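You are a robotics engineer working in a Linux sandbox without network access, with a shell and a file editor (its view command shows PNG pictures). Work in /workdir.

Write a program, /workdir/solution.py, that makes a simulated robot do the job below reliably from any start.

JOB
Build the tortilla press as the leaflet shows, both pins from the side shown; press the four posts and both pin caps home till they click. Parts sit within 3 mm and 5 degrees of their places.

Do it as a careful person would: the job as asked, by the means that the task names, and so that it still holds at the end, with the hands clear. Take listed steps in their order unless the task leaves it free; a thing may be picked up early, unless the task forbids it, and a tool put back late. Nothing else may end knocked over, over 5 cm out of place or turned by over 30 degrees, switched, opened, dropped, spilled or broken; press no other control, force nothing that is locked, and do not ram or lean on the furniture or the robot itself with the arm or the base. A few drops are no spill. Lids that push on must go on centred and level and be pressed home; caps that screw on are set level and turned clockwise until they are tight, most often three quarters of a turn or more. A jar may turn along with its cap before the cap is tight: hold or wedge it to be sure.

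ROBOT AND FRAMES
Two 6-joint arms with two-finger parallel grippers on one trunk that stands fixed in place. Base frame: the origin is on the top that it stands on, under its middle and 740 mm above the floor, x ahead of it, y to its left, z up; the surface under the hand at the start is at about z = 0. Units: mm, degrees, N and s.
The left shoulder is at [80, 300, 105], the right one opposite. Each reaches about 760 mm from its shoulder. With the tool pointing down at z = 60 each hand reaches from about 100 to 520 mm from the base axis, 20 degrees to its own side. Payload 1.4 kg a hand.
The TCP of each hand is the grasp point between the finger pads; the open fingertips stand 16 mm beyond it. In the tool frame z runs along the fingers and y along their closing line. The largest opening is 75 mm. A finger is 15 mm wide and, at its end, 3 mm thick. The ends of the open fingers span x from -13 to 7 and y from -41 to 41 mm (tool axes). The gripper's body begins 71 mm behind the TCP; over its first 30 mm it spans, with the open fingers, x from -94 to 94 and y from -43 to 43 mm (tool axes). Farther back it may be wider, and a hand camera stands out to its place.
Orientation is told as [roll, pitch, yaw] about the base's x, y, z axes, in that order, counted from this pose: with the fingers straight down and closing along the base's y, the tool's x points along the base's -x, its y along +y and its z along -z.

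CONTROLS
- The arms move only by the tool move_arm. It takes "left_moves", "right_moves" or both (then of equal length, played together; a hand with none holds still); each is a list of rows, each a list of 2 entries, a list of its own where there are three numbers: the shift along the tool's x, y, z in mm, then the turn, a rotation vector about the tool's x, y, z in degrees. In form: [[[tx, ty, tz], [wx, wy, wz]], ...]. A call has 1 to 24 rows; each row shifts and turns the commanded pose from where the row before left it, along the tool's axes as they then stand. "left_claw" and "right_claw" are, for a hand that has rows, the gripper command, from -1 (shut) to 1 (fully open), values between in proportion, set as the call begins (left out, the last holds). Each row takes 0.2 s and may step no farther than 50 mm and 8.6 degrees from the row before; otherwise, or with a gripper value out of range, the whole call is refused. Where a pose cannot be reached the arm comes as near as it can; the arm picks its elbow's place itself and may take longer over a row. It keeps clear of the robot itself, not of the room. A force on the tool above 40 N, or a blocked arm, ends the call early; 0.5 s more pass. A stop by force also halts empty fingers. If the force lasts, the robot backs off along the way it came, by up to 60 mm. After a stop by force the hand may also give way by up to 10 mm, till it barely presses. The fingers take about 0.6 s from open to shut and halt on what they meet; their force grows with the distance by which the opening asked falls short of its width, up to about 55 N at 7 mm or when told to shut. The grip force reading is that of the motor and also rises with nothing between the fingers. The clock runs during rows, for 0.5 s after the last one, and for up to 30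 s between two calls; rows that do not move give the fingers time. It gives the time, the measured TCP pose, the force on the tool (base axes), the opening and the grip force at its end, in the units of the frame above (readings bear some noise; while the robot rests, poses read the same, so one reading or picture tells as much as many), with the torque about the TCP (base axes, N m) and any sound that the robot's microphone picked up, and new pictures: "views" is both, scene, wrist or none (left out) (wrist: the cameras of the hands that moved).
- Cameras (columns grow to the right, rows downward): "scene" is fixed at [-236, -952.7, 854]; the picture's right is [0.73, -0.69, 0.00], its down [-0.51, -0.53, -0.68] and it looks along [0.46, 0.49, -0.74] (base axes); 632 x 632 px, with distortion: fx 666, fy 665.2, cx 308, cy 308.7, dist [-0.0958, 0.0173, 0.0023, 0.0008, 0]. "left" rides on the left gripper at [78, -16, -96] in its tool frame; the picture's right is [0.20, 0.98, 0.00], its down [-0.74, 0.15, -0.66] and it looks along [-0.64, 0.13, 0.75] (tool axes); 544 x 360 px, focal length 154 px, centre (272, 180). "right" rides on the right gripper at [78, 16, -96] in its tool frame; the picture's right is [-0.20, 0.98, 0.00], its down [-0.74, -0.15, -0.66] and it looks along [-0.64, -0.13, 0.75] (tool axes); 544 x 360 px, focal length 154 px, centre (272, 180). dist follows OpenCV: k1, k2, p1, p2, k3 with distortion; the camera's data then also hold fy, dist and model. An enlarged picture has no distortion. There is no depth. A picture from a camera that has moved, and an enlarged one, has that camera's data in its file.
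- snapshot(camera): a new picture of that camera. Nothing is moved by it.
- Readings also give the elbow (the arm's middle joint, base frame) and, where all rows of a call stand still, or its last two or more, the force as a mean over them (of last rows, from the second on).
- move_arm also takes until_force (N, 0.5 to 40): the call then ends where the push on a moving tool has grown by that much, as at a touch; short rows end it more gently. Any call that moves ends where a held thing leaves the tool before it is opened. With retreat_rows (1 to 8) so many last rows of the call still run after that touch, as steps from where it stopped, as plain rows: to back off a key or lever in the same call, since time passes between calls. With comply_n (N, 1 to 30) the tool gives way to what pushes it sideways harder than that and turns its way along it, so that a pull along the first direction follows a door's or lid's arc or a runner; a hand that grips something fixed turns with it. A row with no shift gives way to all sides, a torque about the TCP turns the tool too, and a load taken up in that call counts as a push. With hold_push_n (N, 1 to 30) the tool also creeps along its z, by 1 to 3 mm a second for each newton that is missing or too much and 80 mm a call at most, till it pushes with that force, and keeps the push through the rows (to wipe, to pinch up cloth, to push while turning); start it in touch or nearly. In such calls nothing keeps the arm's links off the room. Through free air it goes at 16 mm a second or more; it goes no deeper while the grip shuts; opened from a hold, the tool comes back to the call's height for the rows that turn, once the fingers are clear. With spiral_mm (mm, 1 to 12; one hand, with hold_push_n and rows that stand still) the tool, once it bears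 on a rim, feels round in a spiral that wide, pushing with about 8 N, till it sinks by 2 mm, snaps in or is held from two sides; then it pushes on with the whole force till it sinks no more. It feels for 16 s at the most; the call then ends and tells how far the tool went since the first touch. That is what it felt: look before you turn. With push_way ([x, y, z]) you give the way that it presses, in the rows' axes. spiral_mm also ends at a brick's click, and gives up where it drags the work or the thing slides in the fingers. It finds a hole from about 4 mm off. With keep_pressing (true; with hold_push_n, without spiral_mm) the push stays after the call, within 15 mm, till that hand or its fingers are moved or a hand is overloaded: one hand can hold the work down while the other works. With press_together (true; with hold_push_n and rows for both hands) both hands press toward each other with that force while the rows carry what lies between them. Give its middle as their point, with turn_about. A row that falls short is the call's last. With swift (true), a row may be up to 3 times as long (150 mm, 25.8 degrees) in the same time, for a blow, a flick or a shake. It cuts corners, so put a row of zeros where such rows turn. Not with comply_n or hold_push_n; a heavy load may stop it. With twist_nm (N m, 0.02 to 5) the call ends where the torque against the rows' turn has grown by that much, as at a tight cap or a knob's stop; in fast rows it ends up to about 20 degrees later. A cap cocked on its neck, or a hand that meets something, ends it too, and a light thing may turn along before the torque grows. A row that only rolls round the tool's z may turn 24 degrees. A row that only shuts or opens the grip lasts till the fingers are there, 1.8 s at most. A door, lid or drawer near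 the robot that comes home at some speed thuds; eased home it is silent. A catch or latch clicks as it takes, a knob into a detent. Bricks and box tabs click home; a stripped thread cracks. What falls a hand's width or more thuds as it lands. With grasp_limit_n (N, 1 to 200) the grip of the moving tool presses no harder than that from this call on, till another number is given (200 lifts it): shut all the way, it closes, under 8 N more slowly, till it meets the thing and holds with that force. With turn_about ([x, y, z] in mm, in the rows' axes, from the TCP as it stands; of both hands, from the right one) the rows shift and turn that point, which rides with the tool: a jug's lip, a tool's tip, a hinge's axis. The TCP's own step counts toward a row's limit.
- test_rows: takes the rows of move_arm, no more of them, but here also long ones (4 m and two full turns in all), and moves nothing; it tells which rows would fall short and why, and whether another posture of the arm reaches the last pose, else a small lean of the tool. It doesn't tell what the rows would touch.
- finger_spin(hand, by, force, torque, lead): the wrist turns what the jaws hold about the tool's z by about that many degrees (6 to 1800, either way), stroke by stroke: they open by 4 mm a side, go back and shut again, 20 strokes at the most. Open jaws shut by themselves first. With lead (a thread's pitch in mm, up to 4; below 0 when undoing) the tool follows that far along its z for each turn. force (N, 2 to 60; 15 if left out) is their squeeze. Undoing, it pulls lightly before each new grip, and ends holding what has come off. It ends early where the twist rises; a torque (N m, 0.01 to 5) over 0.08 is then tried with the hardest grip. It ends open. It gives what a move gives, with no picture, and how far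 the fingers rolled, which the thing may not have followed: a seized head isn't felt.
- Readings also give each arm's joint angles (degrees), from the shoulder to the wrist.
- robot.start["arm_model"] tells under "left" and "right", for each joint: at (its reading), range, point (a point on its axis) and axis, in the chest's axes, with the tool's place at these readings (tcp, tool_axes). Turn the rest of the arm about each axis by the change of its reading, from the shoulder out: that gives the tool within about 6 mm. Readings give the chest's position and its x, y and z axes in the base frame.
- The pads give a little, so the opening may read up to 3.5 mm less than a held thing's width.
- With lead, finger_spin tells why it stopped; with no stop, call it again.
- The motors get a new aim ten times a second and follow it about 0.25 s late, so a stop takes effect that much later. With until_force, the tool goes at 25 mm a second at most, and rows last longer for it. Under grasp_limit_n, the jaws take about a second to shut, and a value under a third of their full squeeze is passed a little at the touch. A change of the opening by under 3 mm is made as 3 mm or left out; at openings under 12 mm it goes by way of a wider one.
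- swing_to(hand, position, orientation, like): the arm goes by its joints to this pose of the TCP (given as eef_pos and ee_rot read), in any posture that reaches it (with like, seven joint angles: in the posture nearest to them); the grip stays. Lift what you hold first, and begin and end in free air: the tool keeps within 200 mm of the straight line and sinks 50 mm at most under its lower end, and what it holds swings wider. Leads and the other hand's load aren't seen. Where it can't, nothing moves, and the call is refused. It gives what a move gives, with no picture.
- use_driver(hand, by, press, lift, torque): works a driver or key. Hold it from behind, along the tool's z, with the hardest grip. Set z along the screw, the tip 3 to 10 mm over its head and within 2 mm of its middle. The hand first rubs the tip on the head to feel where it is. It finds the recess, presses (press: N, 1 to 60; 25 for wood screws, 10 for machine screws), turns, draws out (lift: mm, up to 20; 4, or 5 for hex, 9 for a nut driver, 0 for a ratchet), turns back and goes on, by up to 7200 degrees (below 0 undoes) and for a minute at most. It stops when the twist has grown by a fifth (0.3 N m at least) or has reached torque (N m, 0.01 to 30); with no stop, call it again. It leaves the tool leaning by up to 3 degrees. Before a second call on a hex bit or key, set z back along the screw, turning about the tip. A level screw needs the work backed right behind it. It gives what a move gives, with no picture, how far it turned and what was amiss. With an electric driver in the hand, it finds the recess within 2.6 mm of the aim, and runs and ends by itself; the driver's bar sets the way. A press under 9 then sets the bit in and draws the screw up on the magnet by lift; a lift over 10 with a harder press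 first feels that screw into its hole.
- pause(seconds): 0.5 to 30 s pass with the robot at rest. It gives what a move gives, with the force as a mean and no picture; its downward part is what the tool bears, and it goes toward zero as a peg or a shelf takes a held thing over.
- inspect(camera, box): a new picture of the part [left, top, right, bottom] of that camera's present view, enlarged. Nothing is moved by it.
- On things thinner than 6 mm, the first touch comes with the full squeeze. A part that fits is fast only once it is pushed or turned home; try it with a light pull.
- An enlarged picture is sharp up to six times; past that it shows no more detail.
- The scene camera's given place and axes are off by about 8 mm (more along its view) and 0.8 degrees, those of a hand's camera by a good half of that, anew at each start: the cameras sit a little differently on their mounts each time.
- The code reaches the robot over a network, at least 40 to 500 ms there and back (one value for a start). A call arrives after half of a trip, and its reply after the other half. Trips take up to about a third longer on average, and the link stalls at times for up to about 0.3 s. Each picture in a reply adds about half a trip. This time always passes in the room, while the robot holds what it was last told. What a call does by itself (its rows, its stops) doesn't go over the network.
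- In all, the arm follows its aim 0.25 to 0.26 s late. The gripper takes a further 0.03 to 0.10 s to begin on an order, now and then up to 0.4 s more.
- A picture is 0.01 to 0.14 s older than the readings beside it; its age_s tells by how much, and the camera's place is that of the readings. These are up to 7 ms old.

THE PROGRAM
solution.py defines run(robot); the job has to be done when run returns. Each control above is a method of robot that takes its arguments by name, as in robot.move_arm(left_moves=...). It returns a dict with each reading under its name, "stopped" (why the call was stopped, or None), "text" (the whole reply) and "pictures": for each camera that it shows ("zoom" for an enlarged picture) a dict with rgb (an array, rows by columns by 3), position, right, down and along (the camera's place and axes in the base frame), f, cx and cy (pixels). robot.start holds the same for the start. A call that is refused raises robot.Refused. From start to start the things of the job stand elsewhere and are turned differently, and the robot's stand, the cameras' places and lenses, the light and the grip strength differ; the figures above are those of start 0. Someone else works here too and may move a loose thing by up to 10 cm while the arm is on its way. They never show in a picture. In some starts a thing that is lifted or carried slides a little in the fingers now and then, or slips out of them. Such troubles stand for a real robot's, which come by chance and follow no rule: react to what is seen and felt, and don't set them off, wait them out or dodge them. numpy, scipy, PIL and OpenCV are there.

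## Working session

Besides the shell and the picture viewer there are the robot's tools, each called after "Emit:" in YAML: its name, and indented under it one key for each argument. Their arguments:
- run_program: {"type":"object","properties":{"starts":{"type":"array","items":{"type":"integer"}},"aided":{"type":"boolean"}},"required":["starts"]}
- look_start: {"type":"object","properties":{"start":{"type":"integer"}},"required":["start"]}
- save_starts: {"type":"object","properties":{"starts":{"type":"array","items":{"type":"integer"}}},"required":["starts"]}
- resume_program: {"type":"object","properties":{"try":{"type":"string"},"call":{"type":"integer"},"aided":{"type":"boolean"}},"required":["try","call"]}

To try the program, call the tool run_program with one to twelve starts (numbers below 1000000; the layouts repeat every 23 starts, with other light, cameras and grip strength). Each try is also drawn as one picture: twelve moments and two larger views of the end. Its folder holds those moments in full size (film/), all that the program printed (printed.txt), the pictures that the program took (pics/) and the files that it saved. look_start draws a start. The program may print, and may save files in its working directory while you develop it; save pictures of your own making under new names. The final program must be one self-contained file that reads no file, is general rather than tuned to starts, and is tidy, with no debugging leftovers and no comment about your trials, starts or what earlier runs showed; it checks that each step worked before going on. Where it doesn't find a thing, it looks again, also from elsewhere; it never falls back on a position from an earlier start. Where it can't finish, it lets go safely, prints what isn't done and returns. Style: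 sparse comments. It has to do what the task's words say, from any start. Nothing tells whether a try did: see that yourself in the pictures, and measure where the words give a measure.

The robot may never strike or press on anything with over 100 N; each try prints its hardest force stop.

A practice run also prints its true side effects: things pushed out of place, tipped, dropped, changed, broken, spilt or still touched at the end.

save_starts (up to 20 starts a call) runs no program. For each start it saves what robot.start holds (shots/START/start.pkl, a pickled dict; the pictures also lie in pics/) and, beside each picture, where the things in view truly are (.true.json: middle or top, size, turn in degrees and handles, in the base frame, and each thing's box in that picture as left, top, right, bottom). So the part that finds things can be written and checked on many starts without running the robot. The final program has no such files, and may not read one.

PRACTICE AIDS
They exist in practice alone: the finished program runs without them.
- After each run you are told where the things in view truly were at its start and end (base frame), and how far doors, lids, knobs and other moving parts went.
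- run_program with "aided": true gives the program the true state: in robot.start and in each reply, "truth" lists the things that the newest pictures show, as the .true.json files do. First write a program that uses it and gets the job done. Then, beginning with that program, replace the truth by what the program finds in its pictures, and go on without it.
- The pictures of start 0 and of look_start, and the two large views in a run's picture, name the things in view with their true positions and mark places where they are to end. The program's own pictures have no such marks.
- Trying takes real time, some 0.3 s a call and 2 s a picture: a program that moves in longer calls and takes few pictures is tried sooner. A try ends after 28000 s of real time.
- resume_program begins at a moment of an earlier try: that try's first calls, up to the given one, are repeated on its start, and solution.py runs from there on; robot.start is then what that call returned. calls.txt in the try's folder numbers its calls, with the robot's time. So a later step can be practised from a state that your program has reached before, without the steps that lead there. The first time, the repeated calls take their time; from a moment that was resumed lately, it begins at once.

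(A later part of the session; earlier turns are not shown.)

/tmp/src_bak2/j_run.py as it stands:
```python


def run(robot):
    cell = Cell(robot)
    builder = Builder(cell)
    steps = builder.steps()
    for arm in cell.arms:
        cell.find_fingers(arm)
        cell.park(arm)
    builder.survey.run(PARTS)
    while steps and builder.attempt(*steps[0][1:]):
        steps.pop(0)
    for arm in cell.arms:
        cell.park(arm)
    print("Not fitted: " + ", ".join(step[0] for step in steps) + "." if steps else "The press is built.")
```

```bash
cd /workdir; cat src/g_find.py
```

```text
POSTS = {"short post": (24, 60, HINGE_X), "tall post": (32, 84, FULCRUM_X)}
Bar = namedtuple("Bar", "seat x z hold hover clear pitch")
BARS = {"lid": Bar(shift(0, 0, DECK), HINGE_X, 57, (4.5, 32, (-10, 0, 10)), (18, 0, 70), 26, 0),
        "lever": Bar(shift(0, 0, DECK + 42), FULCRUM_X, 81, (15, 14, (-12, 0, 12)), (0, 0, 52), 9, 4)}
SMALL = (*POSTS, "pin", "cap")
PARTS = ("base", "lid", "lever", *SMALL)
HALF_TURN = pose(rot(180 * Z))
UPRIGHT = (np.eye(3),)
ON_ANY_FACE = (rot(90 * X), rot(90 * Y), np.eye(3), rot(180 * X))

# A spot is a dark place that tells a part's ends apart: its point, two lighter points beside it, and its normal.
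Kind = namedtuple("Kind", "shape count colour fill enough rests flip spots", defaults=(0.75, 0.78, UPRIGHT, None, ()))


def holes(x, y, z):
    return [np.array([(x, side * y, z), (x + 7.2, side * y, z), (x - 7.2, side * y, z), side * Y]) for side in (-1, 1)]


def post_kind(name, colour):
    width, height, _ = POSTS[name]
    return Kind(post_shape(width, height), 2, colour, rests=ON_ANY_FACE, flip=about(height / 2 * Z, 180 * Y), spots=holes(0, 8, height - 15))


KINDS = {
    "base": Kind(base_shape(), 1, "wood", flip=HALF_TURN),
    "lid": Kind(lid_shape(), 1, "wood", flip=HALF_TURN),
    "board": Kind(board_shape(), 1, "wood", flip=HALF_TURN,
                  spots=[np.array([(x, y, z), (x, y + 21, 8), (x, y - 21, 8), Z]) for x, y, z in CAP_PLACES]),
    "rack": Kind(rack_shape(), 1, "wood"),
    "crate": Kind(crate_shape(), 1, "wood"),
    "leaflet": Kind(leaflet_shape(), 1, "paper", 0.5, 0.62),
    "lever": Kind(lever_shape(), 1, "red", enough=0.74, flip=about(10.5 * X, 180 * Z),
                  spots=[np.array([(125, 0, 27), (80, 0, 24), (65, 0, 24), Z])] + holes(FULCRUM_X, 15, 12)),
    "tall post": post_kind("tall post", "red"),
    "jar": Kind(jar_shape(), 2, "red", 0.3, 0.5),
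    "short post": post_kind("short post", "brown"),
    "pin": Kind(pin_shape(), 2, "brass", 0.5, 0.66, (rot(-4 * X),)),
    "cap": Kind(cap_shape(), 2, "black", rests=(np.eye(3), rot(90 * X), rot(-90 * X)), flip=HALF_TURN, spots=holes(0, 9, 0)[:1]),
}
Sighting = namedtuple("Sighting", "score seen oriented flat thing")


def core_of(name):
    """Points that show a thing's own colour from every side."""
    if name == "jar":
        return 18 * Z + 18 * spokes(Z, 10)
    if name == "leaflet":
        return np.array([(-99 + 155 * s, y, 265 * s) for s in (0.05, 0.33, 0.62, 0.9) for y in (-190, -95, 0, 95, 190)])
    solid = KINDS[name].shape.solids[0]
    return np.vstack([solid.centre, solid.centre + 0.62 * (solid.corners[::len(solid.corners) // 8] - solid.centre)])


def floors(things, P):
    """The height of the top that a small part would lie on at each point."""
    out = np.zeros(len(P))
    for thing in things:
        if KINDS[thing.name].colour == "wood":
            solid = thing.shape.solids[0]
            top = apply(thing.T, solid.corners)[:, 2].max()
            within = solid.distance(apply(inv(thing.T), P * (1, 1, 0) + (top - 4) * Z)) < 0
            out[within] = np.maximum(out[within], round(top, 1))
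    return out


class Finder:
    """Finds things in one view by their colour and their edges."""

    def __init__(self, cell, view):
        self.cell, self.view, self.depth_doubt = cell, view, 4.0
        self.tones = np.log(cv2.GaussianBlur(view.rgb.astype(np.float32), (0, 0), 1.0) + 12)
        r, g, b = np.moveaxis(self.tones, 2, 0)
        hues = np.dstack([r - g, g - b, g])
        uv = view.project(table_grid(10))
        table = self.at(hues, uv[view.inside(uv) & ~self.at(self.cover(0), uv)])
        table = table[(np.abs(table[:, :2] - 0.04) < 0.14).all(1) & (table[:, 2] > 4)]
        red, yellow, light = np.moveaxis(hues - (np.median(table, 0) if len(table) > 30 else (0.04, 0.05, 5)), 2, 0)
        grey = (np.abs(red) < 0.15) & (np.abs(yellow) < 0.12)
        self.colours = {
            "wood": (yellow > 0.11) & (yellow < 0.7) & (red < 0.75 * yellow + 0.1),
            "red": (red > 0.25) & (red > 0.9 * yellow),
            "brown": (red > 0.11) & (red < 0.55) & (red > yellow) & (light < 0),
            "brass": (yellow > 0.42) & (red < 0.65 * yellow),
            "black": grey & (light < -0.5),
            "grey": grey,
            "paper": (red < 0.2) & (yellow < 0.25) & (light > -0.45),
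        }

    def at(self, image, uv):
        uv = np.clip(np.rint(uv), 0, self.view.size - 1).astype(int)
        return image[uv[..., 1], uv[..., 0]]

    def cover(self, level):
        """The pixels that are taken by the robot and by known things that rise above a level."""
        view, mask = self.view, np.zeros(self.view.size[::-1], np.uint8)
        for thing, _ in view.screens:
            for solid in thing.shape.solids:
                P = apply(thing.T, solid.corners)
                C = apply(inv(view.T), P)
                if P[:, 2].max() > level + 3 and (C[:, 2] > 15).sum() > 2:
                    hull = cv2.convexHull(np.int32(view.pixels(C[C[:, 2] > 15]).clip(-9000, 9000)))
                    cv2.fillConvexPoly(mask, hull, 1)
        return mask > 0

    def guesses(self, name, shape, keep=7):
        """The likeliest poses from a search over all places, turns and ways to rest."""
        kind, view, core = KINDS[name], self.view, core_of(name)
        size = np.ptp(shape.corners(), axis=0).max()
        step, found = np.clip(size / 24, 2.5, 10), []
        yaws = {"jar": [0], "leaflet": range(-27, 28, 3)}.get(name, np.arange(0, 360, np.clip(900 / size, 4, 15)))
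        grid = table_grid(step)
        grid = grid[view.inside(view.project(grid), -view.f * size / 600) & (apply(inv(view.T), grid)[:, 2] > 60)]
        grid[:, 2] = floors(self.cell.things, grid) if name in SMALL else 0
        for level in np.unique(grid[:, 2]):
            # 1: the right colour, 0: hidden, -1: another colour
            cover, own = self.cover(level), self.colours[kind.colour]
            cover[[0, -1]] = cover[:, [0, -1]] = True
            fitting = np.where(cover, 0, np.where(own, 1, -1)).astype(np.int8)
            ground = cover | ~own & (self.colours["grey"] | self.colours["wood"] & (level > 0))
            for R in kind.rests:
                rest = pose(R, -(R @ core.mean(0)) * (1, 1, 0) - (shape.corners() @ R[2]).min() * Z)
                halo = spokes(Z, 12) * (np.ptp(apply(rest, shape.corners()), axis=0) * 0.7 + 14)
                P = grid[grid[:, 2] == level]
                if size < 100:
                    P = P[self.at(fitting, view.project(P + apply(rest, core.mean(0)))) > 0]
                for yaw in yaws:
                    T = flat(0, 0, yaw) @ rest
                    votes = self.at(fitting, view.project(P[:, None] + apply(T, core)))
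                    places = P[((votes > 0).mean(1) > 0.29) & ((votes < 0).mean(1) <= 1 - kind.fill)]
                    if size < 100:
                        places = places[self.at(ground, view.project(places[:, None] + apply(flat(0, 0, yaw), halo))).mean(1) > 0.6]
                    found += self.rate(shape, T, places, step)
        out, k = [], np.ptp(shape.corners(), axis=0).argmax()

        def alike(T, U):
            cos = T[:3, k] @ U[:3, k]
            return np.linalg.norm(apply(T - U, core.mean(0))) < size / 3 and (abs(cos) if name in SMALL else cos) > 0.9

        for _, T in sorted(found, key=lambda f: -f[0]):
            if len(out) < keep and not any(alike(T, U) for U in out):
                out.append(T)
        return out

    def rate(self, shape, T, places, step):
        view, out = self.view, []
        tiles = np.floor(places[:, :2] / (0.3 * view.T[2, 3] + 60)) @ (1, 100)
        for tile in np.unique(tiles):
            poses = np.tile(T, ((tiles == tile).sum(), 1, 1))
            poses[:, :3, 3] += places[tiles == tile]
            middle = poses[len(poses) // 2]
            edges = shape.outline(apply(inv(middle), view.T[:3, 3]))
            scale = view.f / np.linalg.norm(middle[:3, 3] - view.T[:3, 3])
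            score = view.agreement([a[::1 + len(a) // 70] for a in edges], poses, max(2.0, 0.6 * step * scale))
            out += [(score[k], poses[k]) for k in np.argsort(-score)[:4]]
        return out

    def judge(self, thing):
        """How well the picture bears a thing out, what share of it can be seen, and how dark its spots are."""
        view, kind = self.view, KINDS[thing.name]
        samples = view.samples(thing, 3.0)
        whole = len(view.samples(thing, 3.0, True)[0])
        if len(samples[0]) < 12:
            return 0.0, 0.0, 0.0
        share = edge_rows(view, thing, samples, 0.9)[2] @ samples[2] / samples[2].sum()
        core = apply(thing.T, core_of(thing.name))
        fill = self.at(self.colours[kind.colour], view.project(core))[view.shows(core, thing)]
        darks = []
        for spot in kind.spots:
            P, normal = apply(thing.T, spot[:3]), thing.T[:3, :3] @ spot[3]
            if view.shows(P, thing).all() and normal @ unit(view.T[:3, 3] - P[0]) > 0.3:
                tones = self.at(self.tones[..., 0], view.project(P))
                darks.append(np.clip((tones[1:].min() - tones[0] - 0.2) / 0.2, -1, 1))
        dark = np.mean(darks or [0])
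        return share * min(1, 0.3 + fill.sum() / max(len(fill), 1) / kind.fill) + 0.1 * dark, len(samples[0]) / whole, dark

    def refine(self, thing, slack, lean=0.0):
        size, ray = np.ptp(thing.corners(), axis=0).max(), unit(thing.middle() - self.view.T[:3, 3])
        tilt = lean + 0.06 * self.depth_doubt + 0.3
        root = np.diag([slack, slack, 0.3 + lean * size / 200, tilt, tilt, min(8, 120 * slack / size)])
        root[:3, 2] += self.depth_doubt * ray
        spread = (shift(*thing.middle()), root)
        tie = Tie(None, thing, *spread)
        thing.T = search(self.view, thing, [spread], 1800 if lean else 480)
        fit([(self.view, thing)], [thing], [tie], 3 + size / 100)
        return self.judge(thing)

    def denies(self, thing):
        """Whether the place of a known thing is in plain sight and the thing is not there."""
        T = thing.T
        score, seen, _ = self.refine(thing, 3)
        thing.T = T
        return seen > 0.7 and score < KINDS[thing.name].enough - 0.3

    def sight(self, name, shape, T, lean=0.0):
        """Refines a guess and the same one turned end for end; with lean it need not lie flat."""
        kind, thing = KINDS[name], Part(name, shape, T)
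        slack = np.clip(np.ptp(shape.corners(), axis=0).max() / 30, 2, 7) * (1 + lean / 10)
        first = (*self.refine(thing, slack, lean), thing)
        if kind.flip is None or first[0] < 0.4:
            return Sighting(*first[:2], True, not lean, thing)
        twin = Part(name, shape, thing.T @ kind.flip)
        worse, (score, seen, dark, thing) = sorted([first, (*self.refine(twin, 1.5), twin)], key=lambda r: r[0])
        told = not kind.spots or dark > -0.1 and dark - worse[2] > 0.7 and (dark > 0 or name == "cap")
        return Sighting(score, seen, told and score - worse[0] > 0.06, not lean, thing)

    def sightings(self, part, shape):
        name, enough = part.name, KINDS[part.name].enough
        holders = self.cell.named("base" if name in BARS else "board")
        places = [shift(*p) for p in {"pin": PIN_PLACES, "cap": CAP_PLACES}.get(name, ())]
        out = [self.sight(name, shape, T) for T in self.guesses(name, shape)] if holders or not places else []
        if name in PARTS[1:]:
            doubtful = sorted([s for s in out if 0.4 < s.score < enough and s.seen > 0.6], key=lambda s: -s.score)
            fallen = [] if part.T is None else [shift(0, 0, -self.cell.drop(part)) @ part.T]
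            for T in [s.thing.T for s in doubtful[:2]] + fallen:
                s = self.sight(name, shape, T, 9)
                if -7 < s.thing.corners()[:, 2].min() < 75:
                    out.append(s._replace(score=s.score - 0.04))
        if name == "base" and part.T is not None:
            s = self.sight(name, shape, part.T)
            out.append(s._replace(score=s.score + 0.25, oriented=True) if apart(s.thing.T, part.T)[1] < 10 else s)
        for holder in holders:
            for place in [BARS[name].seat] if name in BARS and part.T is not None else places:
                thing = Part(name, shape, holder.T @ place, holder)
                score, seen, _ = self.refine(thing, 2.5 if name in BARS else 0.8)
                out.append(Sighting(score + (0.1 if name in BARS else 0.27), seen, True, False, thing))
        return sorted(out, key=lambda s: -s.score)


class Survey:
    """Looks for missing things, first with the scene camera, then with the hands' cameras where it has not seen."""
    STEP = 20

    def __init__(self, cell):
        self.cell, self.grid = cell, table_grid(self.STEP)
        self.missing = [Part(name, kind.shape) for name, kind in KINDS.items() for _ in range(kind.count)]
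        self.unseen, self.hints, self.spent = np.ones(len(self.grid)), [], {}
        self.riders, self.trained, self.aligned = [], [], False

    def forget(self, thing):
        if thing in self.cell.things:
            self.cell.things.remove(thing)
            (self.riders if thing.built else self.missing).append(thing)
            for other in [t for t in self.cell.things if t.parent is thing]:
                self.forget(other)

    def whole(self, part):
        """A missing part's shape with all that is built onto it."""
        shape = part.shape
        for rider in self.riders:
            shape = shape.joined(rider.shape, inv(part.T) @ rider.T) if rider.parent is part else shape
        return shape

    def clashes(self, thing):
        """Whether it would take up room that something else has."""
        solid = thing.shape.solids[0]
        inner = apply(thing.T, np.vstack([solid.centre, solid.centre + 0.6 * (solid.corners - solid.centre)]))
        inner[:, 2] += max(0, -thing.corners()[:, 2].min())
        return self.cell.gaps(inner, np.zeros(len(inner))).min() < -1.5

    def take(self, finder, part, found, lies_flat):
        cell, view = self.cell, finder.view
        self.missing.remove(part)
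        if part.T is None:
            part.T = found.T
        cell.things += [t for t in self.riders if t.parent is part]
        self.riders = [t for t in self.riders if t.parent is not part]
        cell.carry(part, found.T)
        level = floors(cell.things, part.middle()[None])[0] if part.name in SMALL else 0
        below = [t for t in cell.things if level and floors([t], part.middle()[None])[0] == level]
        part.parent, part.floor = found.parent or next(iter(below), None), level if lies_flat else None
        part.doubt = np.array([5, 5, 0.3, 0.5, 0.5, 2.5] if lies_flat else [1.5, 1.5, 0.3, 0.3, 0.3, 0.8] if found.parent else [5, 5, 4, 3, 3, 3])
        part.level()
        cell.things.append(part)
        view.screens.append((part, 0.7))
        if part.name == "base":
            cell.keep_in_sight(apply(part.T, [(x, y, 50) for x in range(-130, 131, 20) for y in range(-100, 101, 25)]))
        if view.carrier is cell.scene and not self.aligned and KINDS[part.name].colour == "wood":
            self.align(view)
            finder.depth_doubt = max(4.0, finder.depth_doubt / 2)

    def align(self, view):
        """Corrects the scene camera's height and tilt, so that what it has found lies flat on the table."""
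        things, scene = self.cell.things, self.cell.scene
        ties = [Tie(None, t, shift(*t.middle()), (30, 30, 0.1, 0.03, 0.03, 5)) for t in things]
        ties.append(Tie(None, Thing(T=camera_pose(self.cell.picture("scene"))), scene.T, (7, 7, 12, 0.7, 0.7, 0.7)))
        ties[-1].b = scene
        for width in (14.0, 3.0):
            fit([(view, t) for t in things], things + [scene], ties, width)

    def examine(self, view, names=KINDS, doubting=False):
        finder, cell = Finder(self.cell, view), self.cell
        if view.carrier is cell.scene and not self.aligned:
            finder.depth_doubt = 20.0
        for thing in [t for t in cell.things if doubting and not t.built and t.name != "base"]:
            if thing in cell.things and finder.denies(thing):
                log('  gone', thing.name, thing.middle().round())
                self.forget(thing)
        view.screens = cell.screens(next((arm for arm in cell.arms if arm.hand is view.carrier), None))
        for name in names:
            wanted = [t for t in self.missing if t.name == name]
            for s in finder.sightings(wanted[-1], self.whole(wanted[-1])) if wanted else ():
                if wanted and s.seen > 0.15 and s.score > KINDS[name].enough - 0.15 and not self.clashes(s.thing):
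                    log('  sight', name, '%.2f %.2f %d' % s[:3], s.thing.middle().round())
                    if s.score > KINDS[name].enough and s.seen > 0.5 and s.oriented:
                        self.take(finder, wanted.pop(), s.thing, s.flat)
                    else:
                        self.hints.append((s.score * min(1, 0.5 + s.seen), s.thing))
        self.aligned = self.aligned or bool(cell.things)
        P = self.grid + np.outer(floors(cell.things, self.grid) + 10, Z)
        sharp = view.f / np.linalg.norm(P - view.T[:3, 3], axis=1) > 0.7
        self.unseen[sharp & view.shows(P)] *= 0.1

    def look_from(self, arm, target):
        cell = self.cell
        plain = cell.view(arm, cell.picture(arm.side))
        anchors = [t for t in cell.things if KINDS[t.name].colour == "wood" and not t.built]
        shown = [len(plain.samples(t)[0]) for t in anchors]
        if max(shown, default=0) > 25:
            anchor = anchors[int(np.argmax(shown))]
            try:
                cell.observe(arm, [anchor], anchor.corners())
            except Lost:
                self.forget(anchor)
        self.examine(cell.mosaic(arm, target + 185 * spokes(Z, 12), 1.4))
        if not cell.named("leaflet"):
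            self.examine(cell.view(arm, cell.robot.snapshot(camera=arm.side)["pictures"][arm.side]), ["leaflet"])

    def next_target(self, needed):
        """Where to look next, from how far and in which direction; None if there is no need to."""
        cell, names = self.cell, [t.name for t in self.missing]
        urgent = [t for t in self.missing if t.name in needed]
        self.hints = sorted([(w, t) for w, t in self.hints if t.name in names and (t in urgent or not self.clashes(t))], key=lambda h: h[0])
        if self.hints and self.hints[-1][0] > 0.6 and self.hints[-1][1].name != "leaflet":
            thing = self.hints[-1][1]
            self.hints = [(w, t) for w, t in self.hints if np.linalg.norm(t.middle() - thing.middle()) > 60]
            if self.spent.get(tuple(thing.middle() // 70), 0) < 2:
                self.spent[tuple(thing.middle() // 70)] = visits = self.spent.get(tuple(thing.middle() // 70), 0) + 1
                side = thing.T[:3, 1] * (1, 1, 0) * (-1) ** visits
                return thing.middle(), 230 if thing.name == "cap" else 330, unit(side * (thing.name in SMALL) - Z)
            return self.next_target(needed)
        places = [t.middle() for t in urgent if t.T is not None] or [t.middle() for t in cell.things if t.name in PARTS] or [(300, 0, 0)]
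        near = np.linalg.norm(self.grid[:, None] - places, axis=2).min(1)
        reach = np.min([np.linalg.norm(self.grid - arm.chain.foot, axis=1) for arm in cell.arms], 0)
        interest = self.unseen * (np.exp(-(near / 170) ** 2) + 0.15 * bool(urgent)) * (reach < 620) * (self.grid[:, 0] > 0)
        interest = cv2.GaussianBlur(interest.reshape(len(np.unique(self.grid[:, 1])), -1), (0, 0), 70 / self.STEP).ravel()
        if not urgent and (interest.max() < 0.25 or not self.missing):
            return None
        return self.grid[interest.argmax()], 340, -Z

    def run(self, needed, views=14):
        cell = self.cell
        self.unseen, self.spent = np.ones(len(self.grid)), {}
        self.hints = [(0.62, t) for t in self.missing if t.name in needed and t.T is not None]
        self.examine(cell.mosaic(None, table_grid(60), 1.5), doubting=True)
        for _ in range(views):
            fresh = [arm for arm in cell.arms if arm not in self.trained and cell.named("base")][:1]
            choice = (cell.named("base")[0].middle(), 330, -Z) if fresh else self.next_target(needed)
            if choice is None:
                break
            self.trained += fresh
            arm = cell.overlook(*choice, fresh)
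            log('survey', [t.name for t in self.missing], choice[0].round(), arm and arm.side)
            if arm:
                self.look_from(arm, choice[0])
                cell.park(arm)
            self.unseen[np.linalg.norm(self.grid - choice[0], axis=1) < 90] *= 0.3
```

```bash
cd /workdir; cat src/h_plan.py src/j_run.py
```

```text
Grasp = namedtuple("Grasp", "T width opening cost")
Transfer = namedtuple("Transfer", "arm grasp source target")


def grasp(point, closing, approach, width, cost=0.0, spare=13):
    """The tool's pose on a part, with the pads' middle at the point."""
    y, z = unit(closing), unit(approach)
    return Grasp(pose(np.column_stack([np.cross(y, z), y, z]), point) @ inv(Cell.PAD), width, min(width + spare, 75), cost)


def post_grasps(width, height):
    out = []
    for flip in (-1, 1):
        for closing, face, across, depth in ((X, Y, width, 8), (Y, X, 16, width / 2)):
            for angle in np.arange(-180, 180, 7.5):
                back = np.cos(np.radians(angle)) * Z + np.sin(np.radians(angle)) * face
                aside = face * np.clip(2 * back @ face, -1, 1) * max(11.3 - depth, 0)
                out.append(grasp(aside + (height - 11) * Z, flip * closing, -back, across, 0.3 * (across == 16)))
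                if 35 < abs(angle) < 145:
                    out.append(grasp(aside + height / 2 * Z, flip * closing, -back, across))
                if abs(abs(angle) - 90) < 20 or abs(angle) > 130:
                    out += [grasp(aside + z * Z, flip * closing, -back, across, 1.5, 7) for z in (9, height - 8)]
        if height < 66:
            out += [grasp(3.3 * side * Y + height / 2 * Z, flip * Z, -side * Y + lean * X, height, 1.0, 11)
                    for side in (-1, 1) for lean in (-0.3, 0, 0.3)]
    return out


def bar_grasps(middle, z, offsets):
    return [grasp((middle + dx, 0, z), flip * Y, rot(Y * tilt) @ -Z, 30, (dx / 25) ** 2, 16)
            for flip in (-1, 1) for tilt in range(-45, 46, 5) for dx in offsets]


def fitting(shape, grasps):
    """The grasps in which the open gripper keeps off the part itself."""
    def clear(g):
        balls = gripper_balls(int(g.opening), 0)
        return min((s.distance(apply(g.T, balls[:, :3])) - balls[:, 3]).min() for s in shape.solids) > 4

    return [g for g in grasps if clear(g)]


def pin_grasps():
    return [grasp((0, -2.5, 2.2), flip * X, rot(X * tilt) @ -Z, 18, spare=11) for flip in (-1, 1) for tilt in range(-55, 56, 5)]


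def cap_grasps():
    out = []
    for flip in (-1, 1):
        out += [grasp((0, 3, 2.2), flip * X, rot(X * tilt) @ -Z, 18, spare=11) for tilt in range(-55, 56, 5)]
        out += [grasp((0, 4.5, 3.5), flip * X, rot(X * tilt) @ -Z, 18, 0.5, 11) for tilt in range(-65, -39, 5)]
        out += [grasp((0, -4.5, 3.5), flip * X, rot(X * tilt) @ -Z, 18, 0.5, 11) for tilt in range(40, 66, 5)]
        out += [grasp(4.2 * Z, flip * Y, rot(Y * tilt) @ -Z, 18, abs(tilt) / 40, 11) for tilt in (-20, 0, 20)]
    return out


def head_pushes():
    """Poses of the shut fingers in which their tips bear on the back of a pin's head."""
    tip, knee = (np.array([(x, side * y, z) for x in xs for side in (-1, 1)]) for xs, y, z in (((6, -6.5), 3, 16), ((6.5, -31), 7.2, -11.5)))
    out = []
    for yaw in range(0, 360, 15):
        for lean in range(10, 56, 8):
            R = rot(X * lean) @ rot(Z * yaw) @ DOWN
            ahead = (tip @ R[1]).max()
            if (knee @ R[1]).max() < ahead + 2:
                centre = R @ (0, 0, 16)
                out.append(Grasp(pose(R, (-centre[0], -8 - ahead, -2.5 - centre[2])), 0, 0, 0.0))
    return out


def spun(T, angles):
    """Poses of a round part that differ only by a turn about its axis."""
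    y = T[:3, 1]
    x = unit(np.cross(y, Z)) if abs(y[2]) < 0.9 else T[:3, 0]
    return [pose(np.column_stack([x, y, np.cross(x, y)]), T[:3, 3]) @ pose(rot(Y * a)) for a in angles]


class Station:
    """Equivalent poses of a part, the way in and the push beyond (room offsets), and a price on tool poses."""

    def __init__(self, poses, ways=((0, 0, 40),), push=(0, 0, 0), cost=0.0, price=None, on=None):
        self.poses, self.ways, self.push, self.cost, self.price, self.on = np.array(poses), ways, push, cost, price, on
        self.helper, self.opening = [], 75


def tilt_of(tools):
    return np.degrees(np.arccos(np.clip(-tools[..., 2, 2], -1, 1)))


class Planner:
    """Finds the cheapest series of up to four pick-and-place transfers; clearances are checked as needed."""
    EXTREMES = np.array([(78, 0, -96, 18), (-92, 30, -45, 0), (-92, -30, -45, 0), (-44, 0, -180, 40)], float)
    TRANSFER = 7.0

    def __init__(self, cell, part, grasps, stations, failed=()):
        self.cell, self.part, self.grasps, self.stations, self.failed = cell, part, grasps, stations, failed
        self.frames = np.array([g.T for g in grasps])
        self.costs = [np.hstack([self.posture_costs(arm, s) for arm in cell.arms]) for s in stations]
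        self.checked = set()

    def posture_costs(self, arm, station):
        tools = station.poses[:, None] @ self.frames
        cost = (tilt_of(tools) / 45) ** 2 + station.cost
        for way in [station.push, *station.ways]:
            q = arm.rough_joints(shift(*way) @ tools)
            slack = arm.chain.slack(q)
            extra = (np.maximum(13 - slack, 0) / 6) ** 2 + (np.maximum(75 - q[..., 2], 0) / 30) ** 2
            cost = cost + np.where(slack < 2, np.inf, extra) / (1 + len(station.ways))
        for T in [T for culprit, T in self.failed if culprit is arm]:
            near = np.linalg.norm(tools[..., :3, 3] - T[:3, 3], axis=-1) < 30
            cost = cost + 2.5 * (near & ((tools[..., :3, :3] * T[:3, :3]).sum((-1, -2)) > 2.96))
        low = (tools[..., 2, :3] @ self.EXTREMES[:, :3].T + tools[..., 2, 3:] - self.EXTREMES[:, 3]).min(-1)
        return np.where((low < 6) | (tilt_of(tools) > 68), np.inf, cost + (station.price(arm, tools) if station.price else 0))

    def check(self, s, k):
        """Adds the cost of tight clearance to a choice; true if that had been done already."""
        v = self.costs[s][:, k].argmin()
        if (s, v, k) in self.checked:
            return True
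        self.checked.add((s, v, k))
        station, arm, g = self.stations[s], self.cell.arms[k // len(self.grasps)], self.grasps[k % len(self.grasps)]
        tool = station.poses[v] @ g.T
        opening = min(g.opening, station.opening)
        states = [(w, opening) for w in (0 * Z, *station.ways, np.array(station.ways[0]) / 2)] + [(0 * Z, g.width)]
        room = np.min([self.cell.room(arm, shift(*w) @ tool, gap, [self.part]) for w, gap in states], 0)
        other, own = self.cell.other(arm), arm.balls(tool, opening, arm.rough_joints(tool))
        company = [other.balls(other.true_pose(q, other.errors), 40, q) for q in (self.cell.rests[other], *station.helper)]
        tips, rest = room[:24].min(), min(room[24:].min(), *(self.cell.spacing(own, balls) / 16 for balls in company))
        cost = 6 * max(1.0 - tips, 0) ** 2 + 4 * max(1.5 - rest, 0) ** 2 + 20 * (min(tips, rest) < 0.5)
        self.costs[s][v, k] += cost if min(tips, rest) > 0.1 else np.inf
        return False

    def solve(self):
        """Station 0 is where the part is and the last one where it has to go."""
        own = np.tile([g.cost + self.TRANSFER for g in self.grasps], 2)
        C = np.array([c.min(0) for c in self.costs])
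        for _ in range(6000):
            at, layers = np.where(np.arange(len(C)) == 0, 0, np.inf), []
            for _ in range(4):
                taking = at[:-1, None] + C[:-1]
                putting = taking.min(0) + own + C
                at = putting.min(1)
                layers.append((at[-1], taking, putting))
            depth = int(np.argmin([layer[0] for layer in layers]))
            self.total = layers[depth][0]
            if not np.isfinite(self.total):
                break
            steps, target = [], len(C) - 1
            for _, taking, putting in layers[depth::-1]:
                k = putting[target].argmin()
                steps.insert(0, (taking[:, k].argmin(), k, target))
                target = steps[0][0]
            touched = [(s, k) for a, k, b in steps for s in (a, b)]
            if all([self.check(s, k) for s, k in touched]):
                n = len(self.grasps)
                return [Transfer(self.cell.arms[k // n], self.grasps[k % n], self.chosen(a, k), self.chosen(b, k)) for a, k, b in steps]
            for s, k in touched:
                C[s, k] = self.costs[s][:, k].min()
        raise Trouble(f"no hand can bring the {self.part.name} to its place")

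    def chosen(self, s, k):
        return self.stations[s], self.stations[s].poses[self.costs[s][:, k].argmin()]


def run(robot):
    builder = Builder(Cell(robot))
    steps = builder.steps()
    while steps and builder.attempt(*steps[0][1:]):
        steps.pop(0)
    builder.attempt(builder.withdraw, recovering=False)
    print("Not done: " + ", ".join(step[0] for step in steps) + "." if steps else "The press is built.")
```

```bash
cd /workdir; cat src/i_job.py
```

```text
ROUND, SPINS = ("pin", "cap"), range(-45, 46, 15)


class Missing(Trouble):
    """A part was not found in a whole search."""


class Builder:
    def __init__(self, cell):
        self.cell, self.survey = cell, Survey(cell)
        self.base = next(t for t in self.survey.missing if t.name == "base")
        self.failed, self.aimed, self.taken, self.pins = [], None, None, {}

    def find(self, name):
        """The nearest loose part of that name; it is looked for if none is known."""
        for again in (True, False):
            parts = [t for t in self.cell.named(name) if not t.built]
            if parts and self.base in self.cell.things:
                return min(parts, key=lambda t: np.linalg.norm(t.middle() - self.base.middle()))
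            if again:
                self.survey.run(("base", name))
        raise Missing(f"the {'base' if parts else name} cannot be found")

    @staticmethod
    def holds(arm):
        return arm.width - 5 < arm.gap < arm.width + 3

    def check_grip(self, arm):
        if not self.holds(arm):
            raise Lost(arm.held)

    def prepare(self):
        for arm in self.cell.arms:
            found = self.cell.find_fingers(arm)
            self.cell.park(arm)
            if not found:
                self.cell.find_fingers(arm)
        self.survey.run(PARTS)

    def withdraw(self):
        """Empties the hands and takes them out of the way."""
        for arm in self.cell.arms:
            arm.aim, part = arm.read, arm.held
            if part and part.built:
                self.let_go(arm, self.taken[1], self.base, None)
            elif part:
                if arm.gap > 5:
                    self.put_back(arm)
                arm.held = None
                self.survey.forget(part)
            if arm.hand.T[2, 3] < 150:
                arm.lift(45)
        for arm in self.cell.arms:
            self.cell.park(arm)

    def put_back(self, arm):
        tool, opening = self.taken
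        arm.lift(55)
        try:
            self.cell.park(self.cell.other(arm))
            self.cell.travel(arm, backed(tool, 40))
        except Trouble:
            tool = shift(0, 0, -self.cell.drop(arm.held)) @ arm.hand.T
        arm.glide(backed(tool, 10))
        arm.glide(tool, 4, touching=True)
        self.let_go(arm, opening, None, None)

    def recover(self, trouble):
        """Gives up what is no longer certain, and looks for it anew."""
        self.failed += [self.aimed] * bool(self.aimed)
        self.aimed = None
        self.withdraw()
        if isinstance(trouble, Lost):
            self.survey.forget(self.base if trouble.thing.built else trouble.thing)
        if not isinstance(trouble, Missing):
            self.survey.run([t.name for t in self.survey.missing if t.T is not None])

    def pick(self, part, step, lift):
        cell, arm, g = self.cell, step.arm, step.grasp
        part.T = planned = step.source[1]
        on_part = g.T
        resting = [part.parent, part] if part.parent else [part]
        self.aimed = arm, part.T @ on_part
        cell.park(cell.other(arm))
        cell.travel(arm, backed(part.T @ on_part, 40), g.opening)
        for height in (22, 22, None):
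            aimed = inv(arm.hand.T) @ part.T
            cell.observe(arm, resting, part.corners(), 45 if part.parent else 14)
            distance, angle = apart(planned @ on_part, part.T @ on_part)
            if distance > 12 or angle > 12:
                raise Trouble(f"the {part.name} has moved")
            distance, angle = apart(aimed @ on_part, inv(arm.hand.T) @ part.T @ on_part)
            if distance < 4 and angle < 3 or height is None:
                break
            arm.settle(backed(part.T @ on_part, height))
        arm.settle(backed(part.T @ on_part, 18))
        arm.settle(part.T @ on_part, 8, 2)
        arm.set_gap(0)
        self.taken = arm.hand.T, g.opening
        arm.held, arm.grip, arm.width = part, inv(on_part), g.width
        slip = (inv(arm.hand.T) @ part.T @ on_part)[:3, 3]
        arm.grip = arm.first_grip = shift(slip[0], 0, slip[2]) @ arm.grip
        part.parent = part.floor = None
        self.check_grip(arm)
        if lift:
            arm.lift(lift)
            arm.loosen(2 * (part.name in BARS))
            self.check_grip(arm)

    def steer(self, arm, T, pace=12, within=2.5):
        arm.settle(T @ inv(arm.grip), pace, within)
        self.check_grip(arm)

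    def let_go(self, arm, opening, parent, floor):
        part, arm.held = arm.held, None
        part.parent, part.floor, part.doubt = parent, floor, Part.PUT
        arm.set_gap(opening)
        arm.lift(40)
        part.level()

    def put_down(self, part, step):
        cell, arm, (station, target) = self.cell, step.arm, step.target
        parent = station.on or min((t for t in cell.things if t is not part), key=lambda t: np.linalg.norm(t.middle() - target[:3, 3]))
        spot = inv(parent.T) @ target
        floor = apply(target, part.shape.corners())[:, 2].min()
        cell.travel(arm, shift(0, 0, 40) @ target @ inv(arm.grip))
        self.check_grip(arm)
        for height in (8, None):
            focus = np.vstack([part.corners(), apply(parent.T @ spot, part.shape.corners())] + [parent.corners()] * (not station.on))
            cell.observe(arm, [parent], focus, 45)
            if height:
                self.steer(arm, shift(0, 0, height) @ parent.T @ spot)
        arm.glide(shift(0, 0, -0.8) @ parent.T @ spot @ inv(arm.grip), 3, touching=True)
        self.let_go(arm, step.grasp.opening, station.on, floor)

    def vacant(self, part, poses, margin):
        """Which of the poses leave room all round the part, on whatever it would lie."""
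        P = np.vstack([part.shape.corners(), part.shape.edges[::25, :3]]) @ poses[:, :3, :3].transpose(0, 2, 1) + poses[:, None, :3, 3]
        floor, room = P[..., 2].min(), np.full(P.shape[:2], np.inf)
        P[..., 2] = floor + 5
        for thing in [t for t in self.cell.things if t is not part] + [self.cell.stand]:
            for solid in thing.shape.solids:
                if apply(thing.T, solid.corners)[:, 2].max() > floor + 3:
                    room = np.minimum(room, solid.distance(apply(inv(thing.T), P)))
        return room.min(1) > margin

    def post_stations(self, post):
        width, height, _ = POSTS[post.name]
        standing = [flat(x, y, yaw, DECK) for x, y in ((-25, -55), (-25, 0), (-25, 55), (25, -55), (25, 55)) for yaw in range(0, 180, 20)]
        lying = [flat(0, y, yaw, DECK + z) @ pose(rot(turn)) @ shift(0, 0, -height / 2) for y in (-50, 0, 50)
                 for z, turn, step in ((8, 90 * X, 20), (width / 2, 90 * Y, 30)) for yaw in range(0, 360, step)]
        poses = self.base.T @ np.array(standing + lying)
        return [Station([T, T @ HALF_TURN], on=self.base) for T in poses[self.vacant(post, poses, 10)]]

    def table_stations(self, part):
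        """Free places among the known things where a large part can be laid down, turned."""
        known = ConvexHull(np.vstack([t.corners()[:, :2] for t in self.cell.things])).equations
        grid, out = table_grid(15), []
        grid = grid[((grid[:, :2] @ known[:, :2].T + known[:, 2]).max(1) < -40) & (np.linalg.norm(grid - part.T[:3, 3], axis=1) < 260)]
        for yaw in range(0, 360, 30):
            poses = np.array([flat(x, y, yaw) for x, y, _ in sorted(grid, key=lambda p: np.linalg.norm(p - part.T[:3, 3]))])
            for margin in (18, 8):
                poses_left = poses[self.vacant(part, poses, margin)]
                while len(poses_left):
                    T = poses_left[0]
                    out.append(Station([T], cost=apart(T, part.T)[0] / 150 + (margin < 18)))
                    poses_left = poses_left[np.linalg.norm(poses_left[:, :3, 3] - T[:3, 3], axis=1) > 70]
        return out

    def fetch(self, part, grasps, stations, goal, lift=38):
        """Takes up a part, if need be by way of other places, till a hand holds it as its goal needs."""
        for _ in range(7):
            source = Station(spun(part.T, SPINS) if part.name in ROUND else [part.T])
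            steps = Planner(self.cell, part, grasps, [source, *(stations(part) if lift else []), goal], self.failed).solve()
            self.pick(part, steps[0], lift)
            self.aimed = steps[0].arm, steps[0].target[1] @ steps[0].grasp.T
            if len(steps) == 1:
                return steps[0]
            self.put_down(part, steps[0])
        raise Trouble(f"the {part.name} cannot be taken in the right way")

    def miss(self, part, seat, point=(0, 0, 0)):
        """How far a point of the part is from where it is in the seat, in the axes of the base."""
        return apply(inv(self.base.T) @ part.T, point) - apply(seat, point)

    def fit_post(self, name, side):
        cell, base, (width, height, x) = self.cell, self.base, POSTS[name]
        post = self.find(name)
        seat = shift(x, side * POST_Y, DECK - SOCKET_DEPTH)
        step = self.fetch(post, post_grasps(width, height), self.post_stations, Station(
            [base.T @ seat, base.T @ seat @ HALF_TURN], [(0, 0, 45)], price=lambda arm, tools: (tilt_of(tools) / 9) ** 2))
        arm = step.arm
        if step.target[1][:3, 0] @ base.T[:3, 0] < 0:
            seat = seat @ HALF_TURN

        def above(z):
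            return base.T @ shift(0, 0, z) @ seat @ inv(arm.grip)

        def off_centre():
            return np.abs(self.miss(post, seat)[:2]).max()

        def look():
            cell.observe(arm, [base], apply(base.T @ seat, [(0, 0, 15), (0, 0, 60)]), 70)

        cell.travel(arm, above(45))
        self.check_grip(arm)
        look()
        for _ in range(14):
            for _ in range(3):
                arm.arrive(above(SOCKET_DEPTH + 4), 12 * Z)
                if off_centre() < 1.2:
                    break
            self.check_grip(arm)
            look()
            if off_centre() < 1.3:
                arm.glide(above(6), 4, touching=True)
                if self.miss(post, seat)[2] < SOCKET_DEPTH - 4.5:
                    break
                look()
        else:
            raise Trouble(f"the {name} does not find its socket")
        if not cell.press({arm: (above(0), apply(base.T @ seat, 0 * Z), -Z)}):
            raise Trouble(f"the {name} does not click")
        self.let_go(arm, step.grasp.opening, base, None)
        cell.things.remove(post)
        base.shape = base.shape.joined(post.shape, seat)

    def look_at_press(self, arm, *parts):
        cell, base = self.cell, self.base
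        focus = np.vstack([t.corners() for t in (base, *parts, arm.held) if t])
        cell.observe(arm, [base, *parts], base.corners(), 10, cell.witness(None, base, focus, 10))

    def crookedness(self, part):
        """How far the hole of the lid or lever is off along the press, and its free end across."""
        bar = BARS[part.name]
        return np.array([self.miss(part, bar.seat, bar.x * X)[0], self.miss(part, bar.seat, -bar.x * X)[1]])

    def roll_in(self, arm, part):
        """Brings a bar between its posts, rolled, so that one lower edge goes in first and guides the other."""
        base, bar = self.base, BARS[part.name]

        def edge(side):
            return np.array([88 * np.sign(bar.x), -15 * side, bar.z - 12 - bar.seat[2, 3]])

        def poised(aside, height, roll=12):
            return shift(0, aside * side, 27 + height) @ bar.seat @ about(edge(side), bar.pitch * Y) @ about(edge(side), roll * side * X)

        def tool(T):
            return base.T @ T @ inv(arm.grip)

        def look(T):
            self.check_grip(arm)
            self.look_at_press(arm)
            log('  roll', part.name, side, self.miss(part, T, edge(side)).round(1), self.miss(part, T, -edge(side)).round(1), arm.force)
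            return self.miss(part, T, edge(side))

        slacks = {}
        for side in (-1, 1):
            slacks[side] = arm.chain.slack(arm.joints_for(tool(poised(0, 0))))
        side = max(slacks, key=slacks.get)
        self.cell.travel(arm, tool(shift(*bar.hover) @ bar.seat))
        look(shift(*bar.hover) @ bar.seat)
        ready, dipped = poised(4.5, bar.clear), poised(4.5, -4.5)
        for _ in range(4):
            for _ in range(6):
                for _ in range(3):
                    arm.arrive(tool(ready), base.T[:3, :3] @ (0.4 * bar.hover[0], 0, 10))
                    if (np.abs(self.miss(part, ready, edge(side))) < (1, 1.6, 3)).all():
                        break
                if (np.abs(look(ready)) < (1.3, 2, 3)).all():
                    break
            arm.glide(tool(dipped), 6, touching=True)
            off = look(dipped)
            if off[2] < 5:
                extra = shift(0, -off[1], -max(off[2], 0))
                arm.trace([tool(extra @ T) for T in (dipped, poised(-4, -4.5), poised(-3.5, -5.5, 0), poised(-1, -14, 0))], 4)
                if look(poised(0, -14, 0))[2] < 7:
                    return
            arm.glide(tool(ready), 6, touching=True)
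        raise Trouble(f"the {part.name} does not go between its posts")

    def set_down(self, arm, part, opening):
        base, bar, fix = self.base, BARS[part.name], np.zeros(2)
        scale = (0.3 if bar.x in self.pins else 1, 0.65)
        for _ in range(4):
            for _ in range(4):
                turn = about(bar.x * X, -np.degrees(fix[1] / bar.x / 2) * Z)
                arm.glide(base.T @ shift(fix[0], 0, 0.3) @ bar.seat @ turn @ inv(arm.grip), 3, touching=True)
                if np.abs(self.crookedness(part) * scale).max() < 0.7:
                    break
                fix = np.clip(fix - self.crookedness(part) * 0.8, -5, 5)
            self.check_grip(arm)
            self.look_at_press(arm)
            log('  set', part.name, fix.round(1), self.crookedness(part).round(1), self.miss(part, bar.seat).round(1), arm.force)
            if np.abs(self.crookedness(part) * scale).max() < 1.1:
                break
        self.let_go(arm, opening, base, None)
        part.doubt = np.array([2, 2, 2, 1, 1, 1.0])
        self.look_at_press(arm, part)

    def lay(self, name):
        """Lays the lid or the lever between its posts, or puts it straight if it lies there already."""
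        base, bar = self.base, BARS[name]
        part = next((t for t in self.cell.named(name) if t.built), None) or self.find(name)
        for tries in range(4):
            off = np.abs(self.miss(part, bar.seat, bar.x * X))
            inside = (off < (9, 3, 5)).all() and apart(part.T, base.T @ bar.seat)[1] < 8
            log('  lay', name, off.round(1), self.crookedness(part).round(1))
            if inside and (np.abs(self.crookedness(part)) < np.add((1.6 + (bar.x in self.pins), 2.6), 0.4 * tries)).all():
                part.built = True
                return
            goal = Station([base.T @ bar.seat], [(0, 0, 40), base.T[:3, :3] @ bar.hover], price=lambda arm, tools: (tilt_of(tools) / 30) ** 2)
            step = self.fetch(part, fitting(part.shape, bar_grasps(*bar.hold)), self.table_stations, goal, 0 if inside else 38)
            if not inside:
                self.roll_in(step.arm, part)
            self.set_down(step.arm, part, step.grasp.opening)
        raise Trouble(f"the {name} does not lie straight")

    def review(self, name):
        """Takes a new look at the lid or the lever, and puts it straight if need be."""
        cell, part = self.cell, self.cell.named(name)[0]
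        for arm in cell.arms:
            cell.park(arm)
        arm = cell.overlook(self.base.middle(), 290)
        if arm:
            part.doubt = np.array([1.5, 2.5, 0.5, 0.3, 0.3, 1.2])
            self.look_at_press(arm, part)
        self.lay(name)

    def round_stations(self, part):
        out = []
        rest = shift(0, -30) @ about((0, 7.6, -8.9), -4 * X) if part.name == "pin" else np.eye(4)
        levels = {0: [(x, y) for x in (-80, 0, 80) for y in (-140, 140)]}
        if part.name == "cap":
            levels[DECK + PLATE] = [(x, y) for x in (-35, 35) for y in (-50, 50)]
        for z, spots in levels.items():
            poses = self.base.T @ np.array([flat(x, y, yaw, z + 8.9) @ rest for x, y in spots for yaw in range(0, 360, 30)])
            out += [Station(spun(T, SPINS), cost=1.0 * (z > 0), on=self.base) for T in poses[self.vacant(part, poses, 14)]]
        return out

    def axle_station(self, seat, side, way, sight=1.0, alone=False):
        """A pin or cap at its seat, coming from one side; the hand's camera should look along it."""
        T, out = self.base.T @ seat, side * self.base.T[:3, 1]

        def price(arm, tools):
            ray = tools[..., :3, :] @ arm.mount[:, 3] - (T[:3, 3] - 40 * out)
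            askew = np.degrees(np.arccos(ray @ out / np.linalg.norm(ray, axis=-1)))
            corners = tools[..., None, :3, :] @ np.column_stack([Planner.EXTREMES[:, :3], np.ones(4)])[:, :, None]
            beyond = (Planner.EXTREMES[:, 3] - (corners[..., 0] - self.base.T[:3, 3]) @ out).max(-1)
            fits = (arm.sign * out[1] > 0) & ((sight == 0) | (np.abs(tools[..., :3, 1] @ out) < 0.5)) & (alone | (beyond < -2))
            return np.where(fits, sight * (askew / 45) ** 2, np.inf)

        return Station(spun(T, range(-45, 46, 5)), [way * out, way * out + 35 * Z], -12 * out * (not alone), price=price)

    def spin_of(self, step, seat):
        return seat @ pose(rot(Y * rotvec((self.base.T @ seat)[:3, :3].T @ step.target[1][:3, :3])[1]))

    def fit_pin(self, name):
        if self.failed:
            self.review(name)
        cell, base, pin, x, z = self.cell, self.base, self.find("pin"), BARS[name].x, BARS[name].z
        seat, tip = shift(x, -POST_Y - 15.6, z), 84 * Y
        step = self.fetch(pin, pin_grasps(), self.round_stations, self.axle_station(shift(0, -16) @ seat, -1, 70, alone=True))
        arm, seat = step.arm, self.spin_of(step, seat)

        def at(out, up=0):
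            return base.T @ shift(0, -out, up) @ seat @ inv(arm.grip)

        def look():
            self.check_grip(arm)
            focus = np.vstack([pin.corners(), apply(base.T @ seat, (0, 8, 0))])
            cell.observe(arm, [base], focus, 60, cell.witness(None, base, focus, 80))
            log('  pin', self.miss(pin, seat).round(1), self.miss(pin, seat, tip).round(1), arm.force, base.T[:2, 3])

        cell.travel(arm, at(92, 35))
        look()
        arm.glide(at(92))
        for _ in range(10):
            arm.arrive(at(81), -12 * base.T[:3, 1])
            look()
            if np.hypot(*self.miss(pin, seat, tip)[::2]) < 1.6:
                break
        try:
            for out in (68, 51, 37, 21, 16):
                for size in (0, 1.5, 2.5, 3.5):
                    if size:
                        arm.glide(at(2 - self.miss(pin, seat)[1]), 5, touching=True)
                        arm.wiggle(arm.hand.T, (at(out) - arm.hand.T)[:3, 3], size * base.T[:3, ::2].T[:2], 18)
                    else:
                        arm.glide(at(out), 5, touching=True)
                    base.doubt = np.array([2, 4, 0.2, 0.15, 0.15, 1.5])
                    look()
                    if -self.miss(pin, seat)[1] < out + 4.5:
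                        break
                else:
                    raise Trouble("the pin does not go through")
        except Trouble:
            arm.glide(at(92), 8, touching=True)
            raise
        self.let_go(arm, step.grasp.opening, base, None)
        pin.built, self.pins[x] = True, pin

    def fit_cap(self, name):
        cell, base, cap, x, z = self.cell, self.base, self.find("cap"), BARS[name].x, BARS[name].z
        pin = self.pins[x]
        seat, home = shift(x, POST_Y + 18, z), shift(x, -POST_Y - 15.6, z)
        backing = Planner(cell, pin, head_pushes(), [self.axle_station(home, -1, 24, 0)] * 2).solve()[0]
        backer, g, home = backing.arm, backing.grasp, self.spin_of(backing, home)
        goal = self.axle_station(seat, 1, 25)
        goal.helper, goal.opening = [backer.joints_for(base.T @ home @ g.T)], 25
        step = self.fetch(cap, cap_grasps(), self.round_stations, goal)
        arm, seat = step.arm, self.spin_of(step, seat)

        def at(out, up=0):
            return base.T @ shift(0, out, up) @ seat @ inv(arm.grip)

        def look():
            self.check_grip(arm)
            focus = np.vstack([cap.corners(), apply(base.T @ seat, (0, -10, 0))])
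            cell.observe(arm, [base], focus, 70, cell.witness(None, base, focus, 80))
            log('  cap', self.miss(cap, seat, -9 * Y).round(1), arm.force, backer.force, base.T[:2, 3])

        def backing_at(out, up=0):
            return base.T @ shift(0, -out, up) @ home @ g.T

        cell.travel(arm, at(28, 35))
        look()
        arm.glide(at(28))
        cell.travel(backer, backing_at(8 - self.miss(pin, home)[1], 30), 0)
        for up in (0, None):
            cell.observe(backer, [base, pin], pin.corners(), 60)
            if up is not None:
                backer.settle(backing_at(8 - self.miss(pin, home)[1], up), 8, 2)
        backer.glide(backing_at(0), 4, touching=True)
        pin.T = base.T @ home
        try:
            for _ in range(4):
                for _ in range(10):
                    arm.arrive(at(16), 12 * base.T[:3, 1])
                    look()
                    if np.hypot(*self.miss(cap, seat, -9 * Y)[::2]) < 1.6:
                        break
                arm.glide(at(5), 3, touching=True)
                way = base.T[:3, 1]
                if cell.press({arm: (at(0), apply(base.T @ seat, 0 * Y), -way), backer: (backing_at(0), apply(base.T @ home, (0, -8, -2.5)), way)}):
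                    break
                base.doubt = np.array([3, 4, 0.2, 0.15, 0.15, 1.5])
                arm.glide(at(20), 5, touching=True)
            else:
                raise Trouble("the cap does not click")
        except Trouble:
            arm.glide(at(28), 8, touching=True)
            backer.glide(backing_at(12), 8, touching=True)
            raise
        self.let_go(arm, goal.opening, base, None)
        cap.built = True
        backer.trace([backing_at(10), backing_at(14, 35)], 12)

    def steps(self):
        """The leaflet's steps in their order."""
        out = [("finding the parts", self.prepare, ())]
        out += [(f"the {label} {name}", self.fit_post, (name, side)) for name in POSTS for label, side in (("left", 1), ("right", -1))]
        for name in BARS:
            out += [(f"the {name}", self.lay, (name,)), (f"the {name}'s pin", self.fit_pin, (name,)),
                    (f"the {name}'s cap", self.fit_cap, (name,)), (f"the check of the {name}", self.review, (name,))]
        return out

    def attempt(self, action, arguments=(), recovering=True):
        self.failed, patience, trouble = [], 12, None
        while patience > 0:
            try:
                if trouble and recovering:
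                    self.recover(trouble)
                action(*arguments)
                self.aimed = None
                return True
            except (Trouble, self.cell.robot.Refused) as error:
                print(f"Trouble: {error}.")
                trouble, patience = error, patience - (6 if isinstance(error, Missing) else 1)
        return False
```

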